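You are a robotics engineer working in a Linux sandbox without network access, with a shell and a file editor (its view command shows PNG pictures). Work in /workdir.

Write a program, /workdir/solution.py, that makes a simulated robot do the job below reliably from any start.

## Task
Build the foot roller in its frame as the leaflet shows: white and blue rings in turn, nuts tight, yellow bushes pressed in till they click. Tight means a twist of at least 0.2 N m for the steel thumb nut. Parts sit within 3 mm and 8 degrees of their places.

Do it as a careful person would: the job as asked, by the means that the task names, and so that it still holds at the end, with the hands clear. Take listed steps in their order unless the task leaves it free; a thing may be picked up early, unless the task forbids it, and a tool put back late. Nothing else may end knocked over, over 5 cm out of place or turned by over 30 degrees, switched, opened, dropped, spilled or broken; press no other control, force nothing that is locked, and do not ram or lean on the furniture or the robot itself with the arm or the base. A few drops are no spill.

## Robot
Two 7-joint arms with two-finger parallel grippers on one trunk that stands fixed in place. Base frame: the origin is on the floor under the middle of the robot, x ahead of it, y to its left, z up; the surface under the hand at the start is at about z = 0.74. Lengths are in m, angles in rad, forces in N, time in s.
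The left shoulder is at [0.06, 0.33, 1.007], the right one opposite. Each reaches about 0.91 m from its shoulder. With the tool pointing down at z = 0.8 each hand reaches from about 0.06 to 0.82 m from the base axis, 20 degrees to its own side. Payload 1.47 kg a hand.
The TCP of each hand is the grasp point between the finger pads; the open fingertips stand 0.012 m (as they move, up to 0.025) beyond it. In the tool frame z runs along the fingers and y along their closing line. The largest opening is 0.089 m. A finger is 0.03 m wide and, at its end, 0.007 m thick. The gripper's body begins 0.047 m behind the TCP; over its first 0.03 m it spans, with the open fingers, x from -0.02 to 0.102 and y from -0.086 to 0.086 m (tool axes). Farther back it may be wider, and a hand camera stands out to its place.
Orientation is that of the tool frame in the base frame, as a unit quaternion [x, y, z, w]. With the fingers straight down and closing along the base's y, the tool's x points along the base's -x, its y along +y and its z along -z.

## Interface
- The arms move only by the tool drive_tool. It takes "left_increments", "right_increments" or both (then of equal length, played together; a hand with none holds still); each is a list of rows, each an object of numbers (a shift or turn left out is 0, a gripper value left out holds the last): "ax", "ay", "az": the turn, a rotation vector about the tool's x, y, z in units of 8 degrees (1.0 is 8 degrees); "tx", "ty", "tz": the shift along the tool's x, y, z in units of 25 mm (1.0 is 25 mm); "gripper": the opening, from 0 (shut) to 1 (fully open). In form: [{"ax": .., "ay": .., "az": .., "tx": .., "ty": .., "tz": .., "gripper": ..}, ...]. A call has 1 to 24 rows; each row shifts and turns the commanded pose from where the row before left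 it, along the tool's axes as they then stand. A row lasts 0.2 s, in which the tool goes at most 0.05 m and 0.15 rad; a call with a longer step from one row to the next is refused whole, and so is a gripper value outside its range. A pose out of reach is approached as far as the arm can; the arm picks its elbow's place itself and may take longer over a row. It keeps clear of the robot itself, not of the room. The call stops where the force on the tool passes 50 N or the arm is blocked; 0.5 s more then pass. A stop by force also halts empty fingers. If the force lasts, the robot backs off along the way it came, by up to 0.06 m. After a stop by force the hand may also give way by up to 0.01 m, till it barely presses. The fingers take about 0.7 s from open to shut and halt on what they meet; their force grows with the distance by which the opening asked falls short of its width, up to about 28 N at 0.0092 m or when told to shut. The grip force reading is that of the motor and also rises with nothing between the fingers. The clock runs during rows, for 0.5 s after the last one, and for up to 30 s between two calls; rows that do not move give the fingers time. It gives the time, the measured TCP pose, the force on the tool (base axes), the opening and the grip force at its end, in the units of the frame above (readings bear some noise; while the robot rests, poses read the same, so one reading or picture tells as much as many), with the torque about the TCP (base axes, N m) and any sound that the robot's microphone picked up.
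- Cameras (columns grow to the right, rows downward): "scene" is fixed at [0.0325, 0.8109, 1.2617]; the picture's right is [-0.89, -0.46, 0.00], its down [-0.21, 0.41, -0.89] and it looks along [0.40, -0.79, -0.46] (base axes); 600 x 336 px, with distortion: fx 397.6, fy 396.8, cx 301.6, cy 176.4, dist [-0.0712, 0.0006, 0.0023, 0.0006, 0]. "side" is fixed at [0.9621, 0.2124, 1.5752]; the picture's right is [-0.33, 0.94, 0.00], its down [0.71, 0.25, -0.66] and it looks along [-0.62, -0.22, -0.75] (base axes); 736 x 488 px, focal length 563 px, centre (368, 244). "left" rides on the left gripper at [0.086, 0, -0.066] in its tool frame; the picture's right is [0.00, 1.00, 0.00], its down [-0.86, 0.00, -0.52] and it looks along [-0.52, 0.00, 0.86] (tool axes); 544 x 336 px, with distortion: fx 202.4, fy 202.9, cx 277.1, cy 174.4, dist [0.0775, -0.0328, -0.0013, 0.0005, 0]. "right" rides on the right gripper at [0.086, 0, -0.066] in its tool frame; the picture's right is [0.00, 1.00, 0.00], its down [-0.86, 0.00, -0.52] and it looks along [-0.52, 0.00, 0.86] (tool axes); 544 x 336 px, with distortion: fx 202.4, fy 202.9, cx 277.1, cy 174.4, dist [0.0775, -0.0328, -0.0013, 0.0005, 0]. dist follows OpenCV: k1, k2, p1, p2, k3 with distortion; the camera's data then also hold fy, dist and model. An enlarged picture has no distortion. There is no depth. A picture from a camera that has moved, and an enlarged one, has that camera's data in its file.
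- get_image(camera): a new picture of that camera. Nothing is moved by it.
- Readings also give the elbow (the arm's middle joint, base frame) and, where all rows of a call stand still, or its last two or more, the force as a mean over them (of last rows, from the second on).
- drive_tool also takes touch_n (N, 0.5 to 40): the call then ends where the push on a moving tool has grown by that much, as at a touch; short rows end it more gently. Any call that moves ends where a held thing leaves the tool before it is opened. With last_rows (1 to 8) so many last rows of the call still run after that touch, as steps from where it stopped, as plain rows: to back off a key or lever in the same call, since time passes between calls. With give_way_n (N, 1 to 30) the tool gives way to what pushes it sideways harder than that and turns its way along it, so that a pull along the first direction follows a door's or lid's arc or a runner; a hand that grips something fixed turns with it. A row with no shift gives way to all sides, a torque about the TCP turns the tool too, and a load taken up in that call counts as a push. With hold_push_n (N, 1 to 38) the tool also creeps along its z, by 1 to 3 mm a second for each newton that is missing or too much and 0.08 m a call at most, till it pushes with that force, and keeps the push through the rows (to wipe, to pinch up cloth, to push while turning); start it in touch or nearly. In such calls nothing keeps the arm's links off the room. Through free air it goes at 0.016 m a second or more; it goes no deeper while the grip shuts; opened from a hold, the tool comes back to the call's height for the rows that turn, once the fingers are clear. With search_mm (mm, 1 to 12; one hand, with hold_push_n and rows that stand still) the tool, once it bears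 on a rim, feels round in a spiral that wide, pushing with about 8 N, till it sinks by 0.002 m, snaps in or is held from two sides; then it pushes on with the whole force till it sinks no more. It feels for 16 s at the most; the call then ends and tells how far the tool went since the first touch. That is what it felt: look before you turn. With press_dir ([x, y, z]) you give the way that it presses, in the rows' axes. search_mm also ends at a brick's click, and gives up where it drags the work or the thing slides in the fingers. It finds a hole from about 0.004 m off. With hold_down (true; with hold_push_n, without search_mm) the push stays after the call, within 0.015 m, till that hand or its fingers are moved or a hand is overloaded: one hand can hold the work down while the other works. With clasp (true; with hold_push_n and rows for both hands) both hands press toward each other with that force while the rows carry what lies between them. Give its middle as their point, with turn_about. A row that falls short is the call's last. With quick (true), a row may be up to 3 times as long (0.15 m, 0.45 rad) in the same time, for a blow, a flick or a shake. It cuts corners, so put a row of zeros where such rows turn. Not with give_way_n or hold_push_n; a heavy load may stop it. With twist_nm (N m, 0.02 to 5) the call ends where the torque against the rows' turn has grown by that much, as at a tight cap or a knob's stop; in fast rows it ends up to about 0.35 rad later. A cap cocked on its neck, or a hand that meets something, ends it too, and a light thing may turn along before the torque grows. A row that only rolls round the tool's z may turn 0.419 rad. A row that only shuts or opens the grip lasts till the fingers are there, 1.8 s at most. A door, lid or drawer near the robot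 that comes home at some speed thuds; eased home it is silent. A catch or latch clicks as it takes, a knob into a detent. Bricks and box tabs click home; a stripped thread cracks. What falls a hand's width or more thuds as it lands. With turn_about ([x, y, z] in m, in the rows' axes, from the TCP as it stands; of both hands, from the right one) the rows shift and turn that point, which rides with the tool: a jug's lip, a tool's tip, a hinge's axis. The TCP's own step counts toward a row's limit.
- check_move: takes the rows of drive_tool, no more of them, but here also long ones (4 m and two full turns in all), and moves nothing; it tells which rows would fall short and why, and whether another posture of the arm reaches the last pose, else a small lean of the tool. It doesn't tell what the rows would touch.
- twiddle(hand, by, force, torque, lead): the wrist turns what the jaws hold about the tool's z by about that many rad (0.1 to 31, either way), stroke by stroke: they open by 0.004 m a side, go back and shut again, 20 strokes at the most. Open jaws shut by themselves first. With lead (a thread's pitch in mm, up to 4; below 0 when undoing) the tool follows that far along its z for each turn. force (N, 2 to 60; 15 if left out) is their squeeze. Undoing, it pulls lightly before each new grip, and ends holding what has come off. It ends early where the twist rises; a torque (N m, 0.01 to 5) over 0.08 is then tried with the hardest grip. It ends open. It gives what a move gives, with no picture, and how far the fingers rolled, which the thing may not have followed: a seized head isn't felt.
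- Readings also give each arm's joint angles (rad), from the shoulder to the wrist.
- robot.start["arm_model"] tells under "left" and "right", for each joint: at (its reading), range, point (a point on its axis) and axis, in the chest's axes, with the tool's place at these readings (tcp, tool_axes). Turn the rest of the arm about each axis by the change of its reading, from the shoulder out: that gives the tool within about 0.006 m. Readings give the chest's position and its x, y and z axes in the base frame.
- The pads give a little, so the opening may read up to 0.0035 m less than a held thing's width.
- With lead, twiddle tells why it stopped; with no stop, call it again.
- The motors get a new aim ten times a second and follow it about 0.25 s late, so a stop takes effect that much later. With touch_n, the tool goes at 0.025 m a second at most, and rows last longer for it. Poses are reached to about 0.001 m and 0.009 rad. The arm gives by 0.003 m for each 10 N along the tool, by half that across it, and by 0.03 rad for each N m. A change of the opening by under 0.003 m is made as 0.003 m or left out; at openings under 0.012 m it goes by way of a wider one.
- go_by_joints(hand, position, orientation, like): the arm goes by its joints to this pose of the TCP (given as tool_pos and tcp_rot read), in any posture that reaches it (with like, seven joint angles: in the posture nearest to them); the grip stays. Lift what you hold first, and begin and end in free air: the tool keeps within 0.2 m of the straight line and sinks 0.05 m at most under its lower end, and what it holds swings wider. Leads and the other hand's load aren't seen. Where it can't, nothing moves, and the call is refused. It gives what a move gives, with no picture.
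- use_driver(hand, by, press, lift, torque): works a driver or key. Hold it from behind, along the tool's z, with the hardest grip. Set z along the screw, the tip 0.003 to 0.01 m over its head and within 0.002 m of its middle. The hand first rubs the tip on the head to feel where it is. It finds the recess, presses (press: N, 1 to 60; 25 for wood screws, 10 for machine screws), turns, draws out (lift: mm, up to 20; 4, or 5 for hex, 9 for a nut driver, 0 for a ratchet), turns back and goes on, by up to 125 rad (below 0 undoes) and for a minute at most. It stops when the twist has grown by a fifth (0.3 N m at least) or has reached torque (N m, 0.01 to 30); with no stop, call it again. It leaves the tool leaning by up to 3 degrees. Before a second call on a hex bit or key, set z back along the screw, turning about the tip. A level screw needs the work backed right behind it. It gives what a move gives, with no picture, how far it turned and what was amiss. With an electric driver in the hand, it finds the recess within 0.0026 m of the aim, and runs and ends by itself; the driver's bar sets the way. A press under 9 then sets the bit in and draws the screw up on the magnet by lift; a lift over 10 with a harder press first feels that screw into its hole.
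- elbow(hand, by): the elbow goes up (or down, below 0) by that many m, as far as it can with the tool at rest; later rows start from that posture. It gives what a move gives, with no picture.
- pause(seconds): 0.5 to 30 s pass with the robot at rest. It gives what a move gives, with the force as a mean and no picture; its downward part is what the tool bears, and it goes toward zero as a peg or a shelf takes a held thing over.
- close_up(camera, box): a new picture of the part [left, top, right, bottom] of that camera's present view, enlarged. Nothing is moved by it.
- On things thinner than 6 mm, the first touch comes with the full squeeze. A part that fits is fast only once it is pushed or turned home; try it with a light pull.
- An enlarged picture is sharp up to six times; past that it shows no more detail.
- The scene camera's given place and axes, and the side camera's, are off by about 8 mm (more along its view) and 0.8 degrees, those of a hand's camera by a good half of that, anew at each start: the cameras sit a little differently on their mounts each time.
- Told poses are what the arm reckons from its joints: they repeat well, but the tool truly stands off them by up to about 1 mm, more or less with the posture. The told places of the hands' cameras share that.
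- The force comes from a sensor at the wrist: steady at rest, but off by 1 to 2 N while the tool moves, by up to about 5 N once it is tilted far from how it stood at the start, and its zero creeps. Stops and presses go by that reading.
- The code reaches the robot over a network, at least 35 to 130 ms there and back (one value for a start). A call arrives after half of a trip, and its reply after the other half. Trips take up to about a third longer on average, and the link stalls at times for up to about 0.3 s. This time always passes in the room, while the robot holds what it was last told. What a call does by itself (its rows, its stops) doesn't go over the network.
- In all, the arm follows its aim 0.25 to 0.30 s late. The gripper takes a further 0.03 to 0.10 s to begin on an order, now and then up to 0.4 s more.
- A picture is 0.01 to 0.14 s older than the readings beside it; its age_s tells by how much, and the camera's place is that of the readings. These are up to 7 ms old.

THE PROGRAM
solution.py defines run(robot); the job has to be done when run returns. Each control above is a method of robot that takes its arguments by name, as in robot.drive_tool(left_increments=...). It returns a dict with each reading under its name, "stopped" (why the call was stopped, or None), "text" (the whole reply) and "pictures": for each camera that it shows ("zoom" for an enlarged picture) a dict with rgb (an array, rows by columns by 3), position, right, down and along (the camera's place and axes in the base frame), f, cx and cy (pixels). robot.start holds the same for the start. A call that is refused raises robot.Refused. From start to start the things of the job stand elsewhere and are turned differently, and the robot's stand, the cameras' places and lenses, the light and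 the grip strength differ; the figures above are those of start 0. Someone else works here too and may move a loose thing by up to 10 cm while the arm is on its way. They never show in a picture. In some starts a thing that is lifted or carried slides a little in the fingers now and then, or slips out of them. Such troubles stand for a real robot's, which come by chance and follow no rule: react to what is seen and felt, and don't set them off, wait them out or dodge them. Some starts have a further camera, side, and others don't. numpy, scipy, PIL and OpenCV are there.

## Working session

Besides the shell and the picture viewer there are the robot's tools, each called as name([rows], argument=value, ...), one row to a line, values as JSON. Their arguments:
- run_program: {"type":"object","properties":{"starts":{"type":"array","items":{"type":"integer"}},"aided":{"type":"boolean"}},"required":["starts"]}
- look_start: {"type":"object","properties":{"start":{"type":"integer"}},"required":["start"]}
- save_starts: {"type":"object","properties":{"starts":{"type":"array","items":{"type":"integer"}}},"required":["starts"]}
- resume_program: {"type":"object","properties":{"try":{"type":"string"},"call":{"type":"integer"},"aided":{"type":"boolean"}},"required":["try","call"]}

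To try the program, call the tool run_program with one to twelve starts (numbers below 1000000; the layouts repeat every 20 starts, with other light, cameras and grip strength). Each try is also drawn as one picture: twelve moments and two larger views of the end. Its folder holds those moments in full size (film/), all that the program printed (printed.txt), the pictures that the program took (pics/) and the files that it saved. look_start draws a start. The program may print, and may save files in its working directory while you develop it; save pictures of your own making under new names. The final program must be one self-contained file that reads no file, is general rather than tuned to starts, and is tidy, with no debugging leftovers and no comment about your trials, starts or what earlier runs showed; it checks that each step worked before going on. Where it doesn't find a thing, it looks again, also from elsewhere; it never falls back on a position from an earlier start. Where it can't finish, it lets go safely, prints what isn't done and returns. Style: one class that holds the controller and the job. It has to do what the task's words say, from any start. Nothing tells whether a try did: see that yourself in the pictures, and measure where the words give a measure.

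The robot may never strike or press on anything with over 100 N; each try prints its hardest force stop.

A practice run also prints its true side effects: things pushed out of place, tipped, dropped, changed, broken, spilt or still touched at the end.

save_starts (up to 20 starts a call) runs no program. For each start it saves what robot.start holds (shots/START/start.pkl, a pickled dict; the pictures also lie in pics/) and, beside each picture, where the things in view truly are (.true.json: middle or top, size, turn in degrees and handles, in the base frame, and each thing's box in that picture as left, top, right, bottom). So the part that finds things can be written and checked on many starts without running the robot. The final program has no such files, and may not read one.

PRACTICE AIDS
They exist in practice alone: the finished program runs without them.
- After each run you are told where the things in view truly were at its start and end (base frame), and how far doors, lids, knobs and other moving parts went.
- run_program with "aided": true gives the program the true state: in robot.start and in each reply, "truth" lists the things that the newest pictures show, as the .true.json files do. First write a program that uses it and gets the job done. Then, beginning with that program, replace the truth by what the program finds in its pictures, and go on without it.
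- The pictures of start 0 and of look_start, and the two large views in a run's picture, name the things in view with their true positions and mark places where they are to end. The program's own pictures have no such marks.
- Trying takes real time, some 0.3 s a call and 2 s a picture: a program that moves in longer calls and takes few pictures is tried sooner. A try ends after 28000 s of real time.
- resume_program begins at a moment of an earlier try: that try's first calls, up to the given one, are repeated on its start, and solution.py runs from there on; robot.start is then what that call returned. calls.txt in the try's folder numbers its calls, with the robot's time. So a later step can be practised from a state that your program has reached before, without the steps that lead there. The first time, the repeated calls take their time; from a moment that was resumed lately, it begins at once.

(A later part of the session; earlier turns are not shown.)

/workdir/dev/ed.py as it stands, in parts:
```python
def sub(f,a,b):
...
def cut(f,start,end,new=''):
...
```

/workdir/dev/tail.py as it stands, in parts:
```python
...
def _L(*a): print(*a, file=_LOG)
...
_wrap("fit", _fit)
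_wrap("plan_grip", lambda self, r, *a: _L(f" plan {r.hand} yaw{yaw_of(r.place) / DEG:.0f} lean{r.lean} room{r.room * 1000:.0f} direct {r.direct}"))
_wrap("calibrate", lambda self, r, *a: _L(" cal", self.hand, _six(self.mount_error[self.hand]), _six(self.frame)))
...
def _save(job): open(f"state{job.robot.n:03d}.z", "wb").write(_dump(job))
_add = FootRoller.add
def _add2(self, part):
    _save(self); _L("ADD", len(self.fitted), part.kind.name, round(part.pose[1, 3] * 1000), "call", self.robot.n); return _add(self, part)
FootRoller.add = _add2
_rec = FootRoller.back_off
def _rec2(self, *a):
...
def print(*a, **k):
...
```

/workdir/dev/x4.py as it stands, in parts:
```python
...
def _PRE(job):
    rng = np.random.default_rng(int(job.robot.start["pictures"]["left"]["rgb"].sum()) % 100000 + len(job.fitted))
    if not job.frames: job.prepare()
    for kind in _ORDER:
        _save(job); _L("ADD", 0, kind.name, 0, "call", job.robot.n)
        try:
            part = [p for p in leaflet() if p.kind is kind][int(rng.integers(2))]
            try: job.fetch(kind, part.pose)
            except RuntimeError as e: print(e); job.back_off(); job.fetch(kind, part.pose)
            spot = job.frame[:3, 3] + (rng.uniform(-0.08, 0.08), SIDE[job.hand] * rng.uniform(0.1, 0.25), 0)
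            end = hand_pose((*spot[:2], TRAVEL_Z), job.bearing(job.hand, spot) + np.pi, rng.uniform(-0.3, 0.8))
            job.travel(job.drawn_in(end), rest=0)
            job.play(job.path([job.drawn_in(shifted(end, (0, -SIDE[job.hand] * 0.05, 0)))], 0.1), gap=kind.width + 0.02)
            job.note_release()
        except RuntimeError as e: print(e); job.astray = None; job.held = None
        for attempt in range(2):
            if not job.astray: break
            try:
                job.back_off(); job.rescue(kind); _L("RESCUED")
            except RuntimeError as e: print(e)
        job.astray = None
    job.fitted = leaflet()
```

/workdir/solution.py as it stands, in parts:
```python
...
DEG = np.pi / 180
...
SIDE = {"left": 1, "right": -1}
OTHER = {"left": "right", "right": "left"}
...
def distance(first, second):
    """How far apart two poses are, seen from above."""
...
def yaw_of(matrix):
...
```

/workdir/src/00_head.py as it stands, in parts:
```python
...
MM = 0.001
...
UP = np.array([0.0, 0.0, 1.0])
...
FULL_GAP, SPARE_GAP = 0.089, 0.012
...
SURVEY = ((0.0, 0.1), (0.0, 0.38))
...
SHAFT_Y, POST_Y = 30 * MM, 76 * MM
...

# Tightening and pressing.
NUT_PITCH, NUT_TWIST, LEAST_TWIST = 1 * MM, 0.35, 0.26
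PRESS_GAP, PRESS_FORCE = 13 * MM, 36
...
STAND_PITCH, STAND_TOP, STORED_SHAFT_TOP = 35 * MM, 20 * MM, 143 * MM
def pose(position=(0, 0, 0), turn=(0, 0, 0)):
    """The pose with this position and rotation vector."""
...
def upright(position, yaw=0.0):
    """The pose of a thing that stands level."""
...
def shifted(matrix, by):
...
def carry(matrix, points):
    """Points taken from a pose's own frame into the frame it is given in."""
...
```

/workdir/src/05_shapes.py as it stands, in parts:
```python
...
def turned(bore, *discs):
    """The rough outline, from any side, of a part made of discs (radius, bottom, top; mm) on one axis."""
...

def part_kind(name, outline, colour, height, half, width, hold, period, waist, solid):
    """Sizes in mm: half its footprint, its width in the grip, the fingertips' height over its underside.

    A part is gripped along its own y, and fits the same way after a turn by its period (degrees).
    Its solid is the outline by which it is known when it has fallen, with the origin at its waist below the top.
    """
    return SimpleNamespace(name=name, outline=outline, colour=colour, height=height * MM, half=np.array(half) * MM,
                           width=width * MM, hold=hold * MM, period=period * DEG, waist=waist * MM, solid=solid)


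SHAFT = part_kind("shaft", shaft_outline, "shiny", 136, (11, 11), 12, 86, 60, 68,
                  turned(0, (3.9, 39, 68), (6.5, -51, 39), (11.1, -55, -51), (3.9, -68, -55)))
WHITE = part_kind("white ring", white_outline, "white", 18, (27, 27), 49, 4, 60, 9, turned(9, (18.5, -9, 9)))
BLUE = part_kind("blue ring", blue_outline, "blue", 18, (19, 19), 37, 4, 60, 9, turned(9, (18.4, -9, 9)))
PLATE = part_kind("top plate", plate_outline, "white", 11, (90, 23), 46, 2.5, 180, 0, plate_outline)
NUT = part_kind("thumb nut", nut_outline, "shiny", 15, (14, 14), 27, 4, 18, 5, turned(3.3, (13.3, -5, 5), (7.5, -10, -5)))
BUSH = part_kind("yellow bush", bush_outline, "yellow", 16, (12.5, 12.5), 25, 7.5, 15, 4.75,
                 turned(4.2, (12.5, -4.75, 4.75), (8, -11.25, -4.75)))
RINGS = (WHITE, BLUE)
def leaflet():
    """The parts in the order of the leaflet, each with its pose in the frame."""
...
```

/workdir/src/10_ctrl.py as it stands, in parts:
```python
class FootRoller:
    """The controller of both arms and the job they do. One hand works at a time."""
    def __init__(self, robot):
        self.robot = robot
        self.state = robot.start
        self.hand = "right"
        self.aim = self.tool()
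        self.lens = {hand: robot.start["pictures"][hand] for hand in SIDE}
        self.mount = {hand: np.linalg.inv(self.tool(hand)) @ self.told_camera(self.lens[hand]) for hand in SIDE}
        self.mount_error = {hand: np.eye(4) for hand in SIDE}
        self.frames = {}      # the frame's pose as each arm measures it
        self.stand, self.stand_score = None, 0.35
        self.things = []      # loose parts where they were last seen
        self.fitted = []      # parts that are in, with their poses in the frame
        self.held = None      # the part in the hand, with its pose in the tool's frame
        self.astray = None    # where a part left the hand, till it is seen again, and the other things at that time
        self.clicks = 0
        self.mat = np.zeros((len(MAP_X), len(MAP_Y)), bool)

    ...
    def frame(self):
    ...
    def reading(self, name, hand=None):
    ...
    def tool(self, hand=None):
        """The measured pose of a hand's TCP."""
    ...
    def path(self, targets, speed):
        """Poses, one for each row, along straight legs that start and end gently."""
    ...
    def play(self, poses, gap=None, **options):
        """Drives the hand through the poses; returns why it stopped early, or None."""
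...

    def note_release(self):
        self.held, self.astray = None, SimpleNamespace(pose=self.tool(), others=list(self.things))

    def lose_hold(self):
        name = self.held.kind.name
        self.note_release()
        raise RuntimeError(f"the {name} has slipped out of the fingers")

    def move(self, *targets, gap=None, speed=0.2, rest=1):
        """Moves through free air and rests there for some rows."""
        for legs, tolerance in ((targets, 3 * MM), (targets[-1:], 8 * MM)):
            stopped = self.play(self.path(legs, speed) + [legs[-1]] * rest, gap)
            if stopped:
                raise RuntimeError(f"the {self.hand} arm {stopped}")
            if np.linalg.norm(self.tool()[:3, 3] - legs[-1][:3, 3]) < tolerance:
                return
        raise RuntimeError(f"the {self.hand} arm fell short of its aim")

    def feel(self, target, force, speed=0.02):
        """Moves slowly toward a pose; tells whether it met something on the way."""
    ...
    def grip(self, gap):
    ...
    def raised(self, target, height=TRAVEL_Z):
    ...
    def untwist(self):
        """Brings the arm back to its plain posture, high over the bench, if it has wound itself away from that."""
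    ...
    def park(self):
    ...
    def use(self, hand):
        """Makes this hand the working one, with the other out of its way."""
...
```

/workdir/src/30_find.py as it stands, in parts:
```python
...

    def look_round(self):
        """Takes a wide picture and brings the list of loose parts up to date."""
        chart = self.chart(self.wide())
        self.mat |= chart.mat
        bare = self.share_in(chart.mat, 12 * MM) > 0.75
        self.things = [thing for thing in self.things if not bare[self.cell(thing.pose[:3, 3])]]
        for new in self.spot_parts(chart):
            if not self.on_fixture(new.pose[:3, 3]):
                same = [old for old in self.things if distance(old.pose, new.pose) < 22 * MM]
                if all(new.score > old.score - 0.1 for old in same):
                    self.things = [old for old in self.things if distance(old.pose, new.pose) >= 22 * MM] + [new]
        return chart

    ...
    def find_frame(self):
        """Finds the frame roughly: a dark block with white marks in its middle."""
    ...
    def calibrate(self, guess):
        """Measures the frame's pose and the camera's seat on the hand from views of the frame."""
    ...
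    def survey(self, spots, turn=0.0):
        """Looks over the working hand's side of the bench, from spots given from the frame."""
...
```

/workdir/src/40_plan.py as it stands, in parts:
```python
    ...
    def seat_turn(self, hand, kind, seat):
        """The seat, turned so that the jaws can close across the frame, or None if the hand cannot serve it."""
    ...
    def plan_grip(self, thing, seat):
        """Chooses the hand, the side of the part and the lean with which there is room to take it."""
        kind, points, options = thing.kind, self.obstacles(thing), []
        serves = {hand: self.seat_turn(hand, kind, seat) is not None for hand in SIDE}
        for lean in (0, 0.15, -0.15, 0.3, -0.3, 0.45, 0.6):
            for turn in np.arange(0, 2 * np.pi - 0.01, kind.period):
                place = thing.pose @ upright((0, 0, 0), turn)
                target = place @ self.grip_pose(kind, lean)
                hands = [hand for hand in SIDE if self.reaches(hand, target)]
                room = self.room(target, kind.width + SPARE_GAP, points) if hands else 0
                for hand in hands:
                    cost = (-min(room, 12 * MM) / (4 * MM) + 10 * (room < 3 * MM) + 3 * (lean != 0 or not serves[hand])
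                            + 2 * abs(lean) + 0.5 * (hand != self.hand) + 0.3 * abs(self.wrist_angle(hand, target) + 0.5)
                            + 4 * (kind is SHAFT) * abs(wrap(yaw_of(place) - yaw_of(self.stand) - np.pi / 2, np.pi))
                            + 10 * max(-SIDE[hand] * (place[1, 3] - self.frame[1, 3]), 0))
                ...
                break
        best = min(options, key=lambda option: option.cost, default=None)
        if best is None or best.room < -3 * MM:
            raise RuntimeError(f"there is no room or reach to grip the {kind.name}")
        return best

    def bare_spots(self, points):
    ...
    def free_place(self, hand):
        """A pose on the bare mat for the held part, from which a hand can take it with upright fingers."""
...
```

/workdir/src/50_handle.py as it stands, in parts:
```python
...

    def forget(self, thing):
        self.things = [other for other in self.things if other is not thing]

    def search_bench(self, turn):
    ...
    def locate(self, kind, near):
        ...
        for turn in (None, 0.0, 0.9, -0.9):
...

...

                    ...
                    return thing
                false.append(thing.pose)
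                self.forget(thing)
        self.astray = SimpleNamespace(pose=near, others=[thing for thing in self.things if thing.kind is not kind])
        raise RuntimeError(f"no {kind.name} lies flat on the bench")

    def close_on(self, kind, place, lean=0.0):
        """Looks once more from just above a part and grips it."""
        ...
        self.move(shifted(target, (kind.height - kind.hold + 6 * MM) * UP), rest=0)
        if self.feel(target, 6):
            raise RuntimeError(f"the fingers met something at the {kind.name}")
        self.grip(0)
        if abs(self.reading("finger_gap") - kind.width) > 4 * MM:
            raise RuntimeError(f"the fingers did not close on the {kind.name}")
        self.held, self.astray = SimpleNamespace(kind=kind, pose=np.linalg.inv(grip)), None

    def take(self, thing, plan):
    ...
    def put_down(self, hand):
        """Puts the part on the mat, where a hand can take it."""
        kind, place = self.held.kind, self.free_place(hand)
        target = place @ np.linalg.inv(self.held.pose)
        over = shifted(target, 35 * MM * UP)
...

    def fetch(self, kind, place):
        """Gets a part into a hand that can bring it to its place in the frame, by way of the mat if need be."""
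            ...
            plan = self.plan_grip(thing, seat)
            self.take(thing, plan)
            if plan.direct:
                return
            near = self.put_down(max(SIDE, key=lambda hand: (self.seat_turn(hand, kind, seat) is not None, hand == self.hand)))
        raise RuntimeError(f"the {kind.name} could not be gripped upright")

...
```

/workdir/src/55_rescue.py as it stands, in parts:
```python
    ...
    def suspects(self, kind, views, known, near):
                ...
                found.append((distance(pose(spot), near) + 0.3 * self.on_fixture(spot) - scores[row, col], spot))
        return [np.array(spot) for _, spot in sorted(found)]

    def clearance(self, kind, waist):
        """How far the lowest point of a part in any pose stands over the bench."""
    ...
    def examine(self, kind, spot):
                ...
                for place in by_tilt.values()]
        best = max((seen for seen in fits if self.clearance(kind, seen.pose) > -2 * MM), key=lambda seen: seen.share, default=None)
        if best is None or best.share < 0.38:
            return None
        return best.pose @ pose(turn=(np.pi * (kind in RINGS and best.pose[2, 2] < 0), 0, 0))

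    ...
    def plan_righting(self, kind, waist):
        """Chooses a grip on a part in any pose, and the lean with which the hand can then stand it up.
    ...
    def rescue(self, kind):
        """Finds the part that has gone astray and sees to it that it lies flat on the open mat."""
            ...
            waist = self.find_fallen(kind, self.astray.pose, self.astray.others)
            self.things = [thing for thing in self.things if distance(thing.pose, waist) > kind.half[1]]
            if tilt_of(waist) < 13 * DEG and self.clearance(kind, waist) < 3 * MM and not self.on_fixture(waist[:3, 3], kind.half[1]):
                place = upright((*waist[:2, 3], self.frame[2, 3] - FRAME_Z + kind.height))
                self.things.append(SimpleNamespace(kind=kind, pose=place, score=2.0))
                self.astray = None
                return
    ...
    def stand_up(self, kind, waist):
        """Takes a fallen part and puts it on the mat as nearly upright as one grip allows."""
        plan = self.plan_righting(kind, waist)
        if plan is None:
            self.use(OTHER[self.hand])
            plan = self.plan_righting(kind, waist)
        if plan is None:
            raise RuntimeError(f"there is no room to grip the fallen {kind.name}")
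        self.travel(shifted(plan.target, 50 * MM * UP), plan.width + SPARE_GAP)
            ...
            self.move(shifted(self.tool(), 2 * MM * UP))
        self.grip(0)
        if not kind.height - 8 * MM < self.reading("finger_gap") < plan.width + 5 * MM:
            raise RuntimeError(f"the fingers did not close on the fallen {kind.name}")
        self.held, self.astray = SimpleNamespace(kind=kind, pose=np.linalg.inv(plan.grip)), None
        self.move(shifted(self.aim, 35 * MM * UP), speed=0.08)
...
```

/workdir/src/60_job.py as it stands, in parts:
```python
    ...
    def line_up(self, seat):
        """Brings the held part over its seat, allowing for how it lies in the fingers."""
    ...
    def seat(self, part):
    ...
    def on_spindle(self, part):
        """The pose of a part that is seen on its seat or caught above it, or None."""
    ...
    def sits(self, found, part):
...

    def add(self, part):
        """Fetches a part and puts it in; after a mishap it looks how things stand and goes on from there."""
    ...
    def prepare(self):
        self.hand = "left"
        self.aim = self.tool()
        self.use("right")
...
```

View /workdir/dev/t1.png

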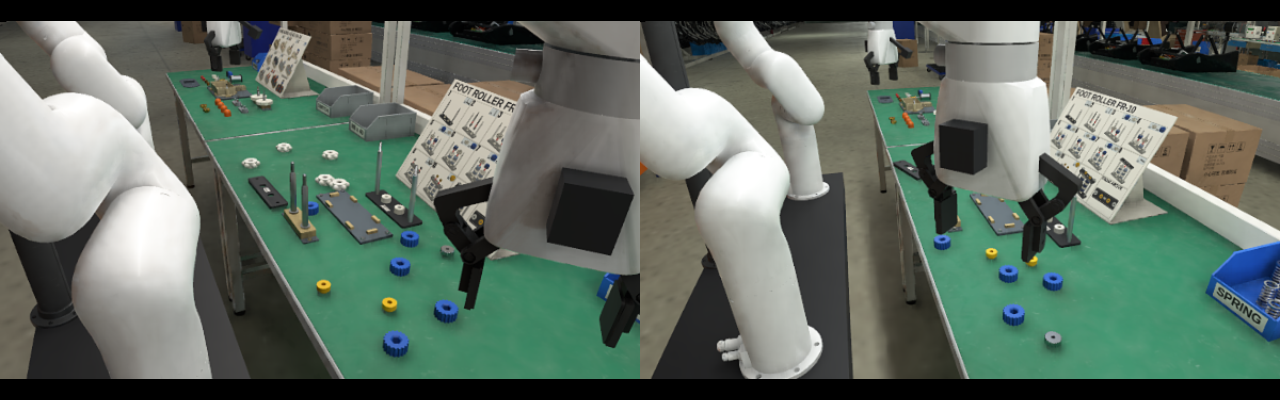

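```bash
cd /workdir && cat > /tmp/e.py <<'EOF'
import sys; sys.path.insert(0,'/workdir/dev')
from ed import *
sub('30_find.py','''    def look_round(self):''','''    def in_line_with_spindle(self, point):
        """Whether a point lies on the axis of a shaft or post, where the parts belong to the frame."""
        x, y, _ = np.abs(carry(np.linalg.inv(self.frame), point))
        return min(np.hypot(x, y - SHAFT_Y), np.hypot(x, y - POST_Y)) < 10 * MM

    def look_round(self):''')
sub('55_rescue.py','''        return [np.array(spot) for _, spot in sorted(found)]''','''        return [np.array(spot) for _, spot in sorted(found) if not self.in_line_with_spindle(spot)]''')
sub('55_rescue.py','''        best = max((seen for seen in fits if self.clearance(kind, seen.pose) > -2 * MM), key=lambda seen: seen.share, default=None)
        if best is None or best.share < 0.38:
''','''        fits = [seen for seen in fits if self.clearance(kind, seen.pose) > -3.5 * MM]
        best = max(fits, key=lambda seen: seen.share, default=None)
        if best is None or best.share < (0.38 if kind in RINGS else 0.45) or self.in_line_with_spindle(best.pose[:3, 3]):
''')
sub('55_rescue.py','''        self.held, self.astray = SimpleNamespace(kind=kind, pose=np.linalg.inv(plan.grip)), None''','''        self.note_grip(kind, plan.grip, waist)''')
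sub('10_ctrl.py','''    def note_release(self):''','''    def note_grip(self, kind, grip, source):
        self.held, self.astray = SimpleNamespace(kind=kind, pose=np.linalg.inv(grip), source=source, mishaps=0), None

    def note_release(self):''')
sub('10_ctrl.py','''        self.hand = "right"
''','''        self.hand = "left"
''')
sub('50_handle.py','''        self.held, self.astray = SimpleNamespace(kind=kind, pose=np.linalg.inv(grip)), None''','''        self.note_grip(kind, grip, seen.pose)''')
sub('50_handle.py','''        """Puts the part on the mat, where a hand can take it."""
        kind, place = self.held.kind, self.free_place(hand)
''','''        """Puts a shaft back into its stand, and any other part on the mat where a hand can take it."""
        kind = self.held.kind
        place = self.held.source if kind is SHAFT else self.free_place(hand)
''')
s=open('/workdir/src/60_job.py').read()
s=s[:s.index('    def add(self, part):')]+'''    def attempt(self, part):
        """Takes a part from wherever it is now to its seat, and checks that it is there."""
        kind = part.kind
        found = self.on_spindle(part) if self.astray else None
        if found is None:
            if self.astray and kind.solid:
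                self.rescue(kind)
            if self.held is None:
                self.fetch(kind, part.pose)
            self.line_up(self.seat(part))
        elif kind in (NUT, BUSH) or not self.sits(found, part):
            self.close_on(kind, found)
        if self.held is not None:
            put_in = {WHITE.name: self.thread_ring, BLUE.name: self.thread_ring,
                      NUT.name: self.screw_nut, BUSH.name: self.press_bush}.get(kind.name, self.set_down)
            put_in(self.seat(part))
            found = self.on_spindle(part)
        if not self.sits(found, part):
            raise RuntimeError(f"the {kind.name} is not on its seat")
        self.astray = None
        self.fitted.append(part)

    def back_off(self):
        """Lifts the hand clear after a mishap. An empty one looks round; a grip that keeps failing is given up."""
        self.aim = self.tool()
        if self.held:
            self.held.mishaps += 1
            self.play(self.path([shifted(self.aim, 40 * MM * UP)], 0.1))
        self.untwist()
        if self.held is None:
            self.move(self.raised(self.aim))
            self.grip(FULL_GAP)
            self.look_round()
        elif self.held.mishaps > 1:
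            self.put_down(self.hand)

    def persist(self, step, *arguments):
        """Does a step of the job; after a mishap it backs off and goes on from how things stand then."""
        for tries in range(1, TRIES + 1):
            try:
                if tries > 1:
                    self.back_off()
                return step(*arguments)
            except (RuntimeError, self.robot.Refused) as trouble:
                if tries == TRIES:
                    raise
                print(f"Trying again: {trouble}.")

    # ------------------------------------------------------------------ the job

    def prepare(self):
        """Finds the frame, calibrates both hands' cameras on it, and finds the parts and the shafts' stand."""
        for hand in ("right", "left"):
            if hand not in self.frames:
                self.use(hand)
                self.calibrate(self.frames["right"] if self.frames else self.find_frame())
                self.survey(SURVEY)
        if self.stand is None:
            self.search_bench(0.9)
        if self.stand is None:
            raise RuntimeError("the shafts' stand was not found")
        for end in (-1, 1):
            place = self.stand @ upright((0, end * STAND_PITCH, STORED_SHAFT_TOP), np.pi / 2)
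            self.things.append(SimpleNamespace(kind=SHAFT, pose=place, score=2.0))

    def withdraw(self):
        """Puts down what the hand still holds and takes it clear of the work."""
        if self.held:
            self.put_down(self.hand)
        self.park()

    def build(self):
        """Does the whole job, or as much of it as can be done in order, and tells what is left."""
        parts = leaflet()
        try:
            self.persist(self.prepare)
            for part in parts:
                self.persist(self.attempt, part)
        except (RuntimeError, self.robot.Refused) as trouble:
            left = ", ".join(part.kind.name for part in parts[len(self.fitted):])
            print(f"Stopped because {trouble}. Not done: {left}.")
        try:
            self.persist(self.withdraw)
        except (RuntimeError, self.robot.Refused) as trouble:
            print(f"The {self.hand} hand is not clear of the work: {trouble}.")


def run(robot):
    FootRoller(robot).build()
'''
open('/workdir/src/60_job.py','w').write(s)
sub('00_head.py','''# Tightening and pressing.
''','''# Fitting the parts.
TRIES = 8
''')
sub('05_shapes.py','''"shiny", 136, (11, 11), 12, 86, 60, 68,
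                  turned(0, (3.9, 39, 68), (6.5, -51, 39), (11.1, -55, -51), (3.9, -68, -55)))''','''"shiny", 136, (11, 11), 12, 86, 60)''')
sub('05_shapes.py',''', 180, 0, plate_outline)''',''', 180)''')
sub('05_shapes.py','period, waist, solid):','period, waist=0, solid=None):')
EOF
python3 /tmp/e.py; grep -n "def back_off" -A14 src/60_job.py | head -3; grep -n "self.frame\b" src/30_find.py | head -20
```

```text
129:    def back_off(self):
130-        """Lifts the hand clear after a mishap. An empty one looks round; a grip that keeps failing is given up."""
131-        self.aim = self.tool()
12:        for part in [part for part in self.fitted if self.frame[2, 3] + part.pose[2, 3] > level]:
14:            corners = self.project(view, carry(self.frame @ part.pose, box)).clip(-9999, 9999)
77:                   for place, half in ((self.frame, JIG_HALF), (self.stand, STAND_HALF)))
81:        x, y, _ = np.abs(carry(np.linalg.inv(self.frame), point))
146:            chart = self.look_from_over(self.frame[:3, 3] + (x, SIDE[self.hand] * y, 0), 1.05, 0.45, turn)
```

```bash
cd /workdir && cat > /tmp/e.py <<'EOF'
import sys; sys.path.insert(0,'/workdir/dev')
from ed import *
cut('10_ctrl.py','    def note_grip(','    def move(','''    def note_grip(self, kind, grip, source):
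        """Notes that the hand holds a part, with the tool's pose in the part's frame and where it came from."""
        self.held, self.astray = SimpleNamespace(kind=kind, pose=np.linalg.inv(grip), source=source, mishaps=0), None

    def note_astray(self, near):
        """Notes that the part at hand lies somewhere near a pose, and which other things are accounted for."""
        others = [thing for thing in self.things if distance(thing.pose, near) > 15 * MM]
        self.held, self.astray = None, SimpleNamespace(pose=near, others=others)

    def lose_hold(self):
        name = self.held.kind.name
        self.note_astray(self.tool())
        raise RuntimeError(f"the {name} has slipped out of the fingers")

''')
sub('50_handle.py','''        self.astray = SimpleNamespace(pose=near, others=[thing for thing in self.things if thing.kind is not kind])
''','''        self.things = [thing for thing in self.things if thing.kind is not kind]
        self.note_astray(near)
''')
sub('50_handle.py','''        self.note_release()
''','''        self.note_astray(self.tool())
''')
sub('50_handle.py','''        if self.feel(target, 6):
            raise RuntimeError(f"the fingers met something at the {kind.name}")
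        self.grip(0)
        if abs(self.reading("finger_gap") - kind.width) > 4 * MM:
            raise RuntimeError(f"the fingers did not close on the {kind.name}")
''','''        self.note_astray(seen.pose)
        if self.feel(target, 6):
            raise RuntimeError(f"the fingers met something at the {kind.name}")
        self.pinch(kind, kind.width - 4 * MM, kind.width + 4 * MM)
''')
sub('50_handle.py','''    def close_on(self''','''    def pinch(self, kind, least, most):
        """Shuts the fingers; opens them again if what they meet is not as wide as expected."""
        before = self.reading("finger_gap")
        self.grip(0)
        if not least < self.reading("finger_gap") < most:
            self.grip(before)
            raise RuntimeError(f"the fingers did not close on the {kind.name}")

    def close_on(self''')
sub('55_rescue.py','''        self.grip(0)
        if not kind.height - 8 * MM < self.reading("finger_gap") < plan.width + 5 * MM:
            raise RuntimeError(f"the fingers did not close on the fallen {kind.name}")
''','''        self.pinch(kind, kind.height - 8 * MM, plan.width + 5 * MM)
''')
sub('40_plan.py','''        if best is None or best.room < -3 * MM:
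            raise RuntimeError(f"there is no room or reach to grip the {kind.name}")
        return best
''','''        return best if best and best.room > -3 * MM else None
''')
sub('50_handle.py','''            self.take(thing, plan)
            if plan.direct:
                return
            near = self.put_down(max(SIDE, key=lambda hand: (self.seat_turn(hand, kind, seat) is not None, hand == self.hand)))
''','''            if plan is not None:
                self.take(thing, plan)
                if plan.direct:
                    return
                hands = [hand for hand in (self.hand, OTHER[self.hand]) if self.seat_turn(hand, kind, seat) is not None]
                near = self.put_down((hands or [self.hand])[0])
            elif kind.solid:
                near = self.stand_up(kind, thing.pose @ pose(-kind.waist * UP))
''')
sub('55_rescue.py','''            self.things = [thing for thing in self.things if distance(thing.pose, waist) > kind.half[1]]
            if tilt_of''','''            if tilt_of''')
sub('55_rescue.py','''                self.things.append(SimpleNamespace(kind=kind, pose=place, score=2.0))
''','''                self.forget(place)
                self.things.append(SimpleNamespace(kind=kind, pose=place, score=2.0))
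''')
sub('55_rescue.py','''        plan = self.plan_righting(kind, waist)
        if plan is None:
            self.use(''','''        self.forget(waist)
        plan = self.plan_righting(kind, waist)
        if plan is None:
            self.use(''')
sub('55_rescue.py','''        self.put_down(self.hand)''','''        return self.put_down(self.hand)''')
sub('55_rescue.py','grip the fallen {kind','grip the {kind')
sub('50_handle.py','''    def forget(self, thing):
        self.things = [other for other in self.things if other is not thing]
''','''    def forget(self, place):
        self.things = [thing for thing in self.things if distance(thing.pose, place) >= 22 * MM]
''')
sub('50_handle.py','''                false.append(thing.pose)
                self.forget(thing)''','''                false.append(thing.pose)
                self.forget(thing.pose)''')
sub('50_handle.py','''        self.forget(thing)
        self.move(''','''        self.forget(thing.pose)
        self.move(''')
sub('30_find.py','''                    self.things = [old for old in self.things if distance(old.pose, new.pose) >= 22 * MM] + [new]
''','''                    self.forget(new.pose)
                    self.things.append(new)
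''')
sub('60_job.py','''            self.grip(FULL_GAP)
            self.look_round()
''','''            self.grip(FULL_GAP)
            if self.hand in self.frames:
                self.look_round()
''')
s=open('/workdir/dev/tail.py').read()
s=s.replace('''_add = FootRoller.add
def _add2(self, part):
    _save(self); _L("ADD", len(self.fitted), part.kind.name, round(part.pose[1, 3] * 1000), "call", self.robot.n); return _add(self, part)
FootRoller.add = _add2
''','''_add = FootRoller.persist
def _add2(self, step, *a):
    if step.__name__ == "prepare" and len(self.frames) == 2: return
    if a:
        part = a[0]
        if any(p.kind is part.kind and np.allclose(p.pose, part.pose) for p in self.fitted): return
        _save(self); _L("ADD", len(self.fitted), part.kind.name, round(part.pose[1, 3] * 1000), "call", self.robot.n)
    return _add(self, step, *a)
FootRoller.persist = _add2
''').replace('''_L(f" plan {r.hand} yaw{yaw_of(r.place) / DEG:.0f} lean{r.lean} room{r.room * 1000:.0f} direct {r.direct}"))''','''_L(r and f" plan {r.hand} yaw{yaw_of(r.place) / DEG:.0f} lean{r.lean} room{r.room * 1000:.0f} direct {r.direct}"))''')
open('/workdir/dev/tail.py','w').write(s)
s=open('/workdir/dev/x4.py').read().replace('job.note_release()','job.note_astray(job.tool())'); open('/workdir/dev/x4.py','w').write(s)
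EOF
python3 /tmp/e.py; grep -n "note_release\|forget(" src/*.py; dev/mk.sh; python3 -m pyflakes solution.py 2>&1 | head
```

```text
src/30_find.py:94:                    self.forget(new.pose)
src/50_handle.py:4:    def forget(self, place):
src/50_handle.py:37:                self.forget(thing.pose)
src/50_handle.py:69:        self.forget(thing.pose)
src/55_rescue.py:99:                self.forget(place)
src/55_rescue.py:108:        self.forget(waist)
1450 solution.py
python3.13: No module named pyflakes
```

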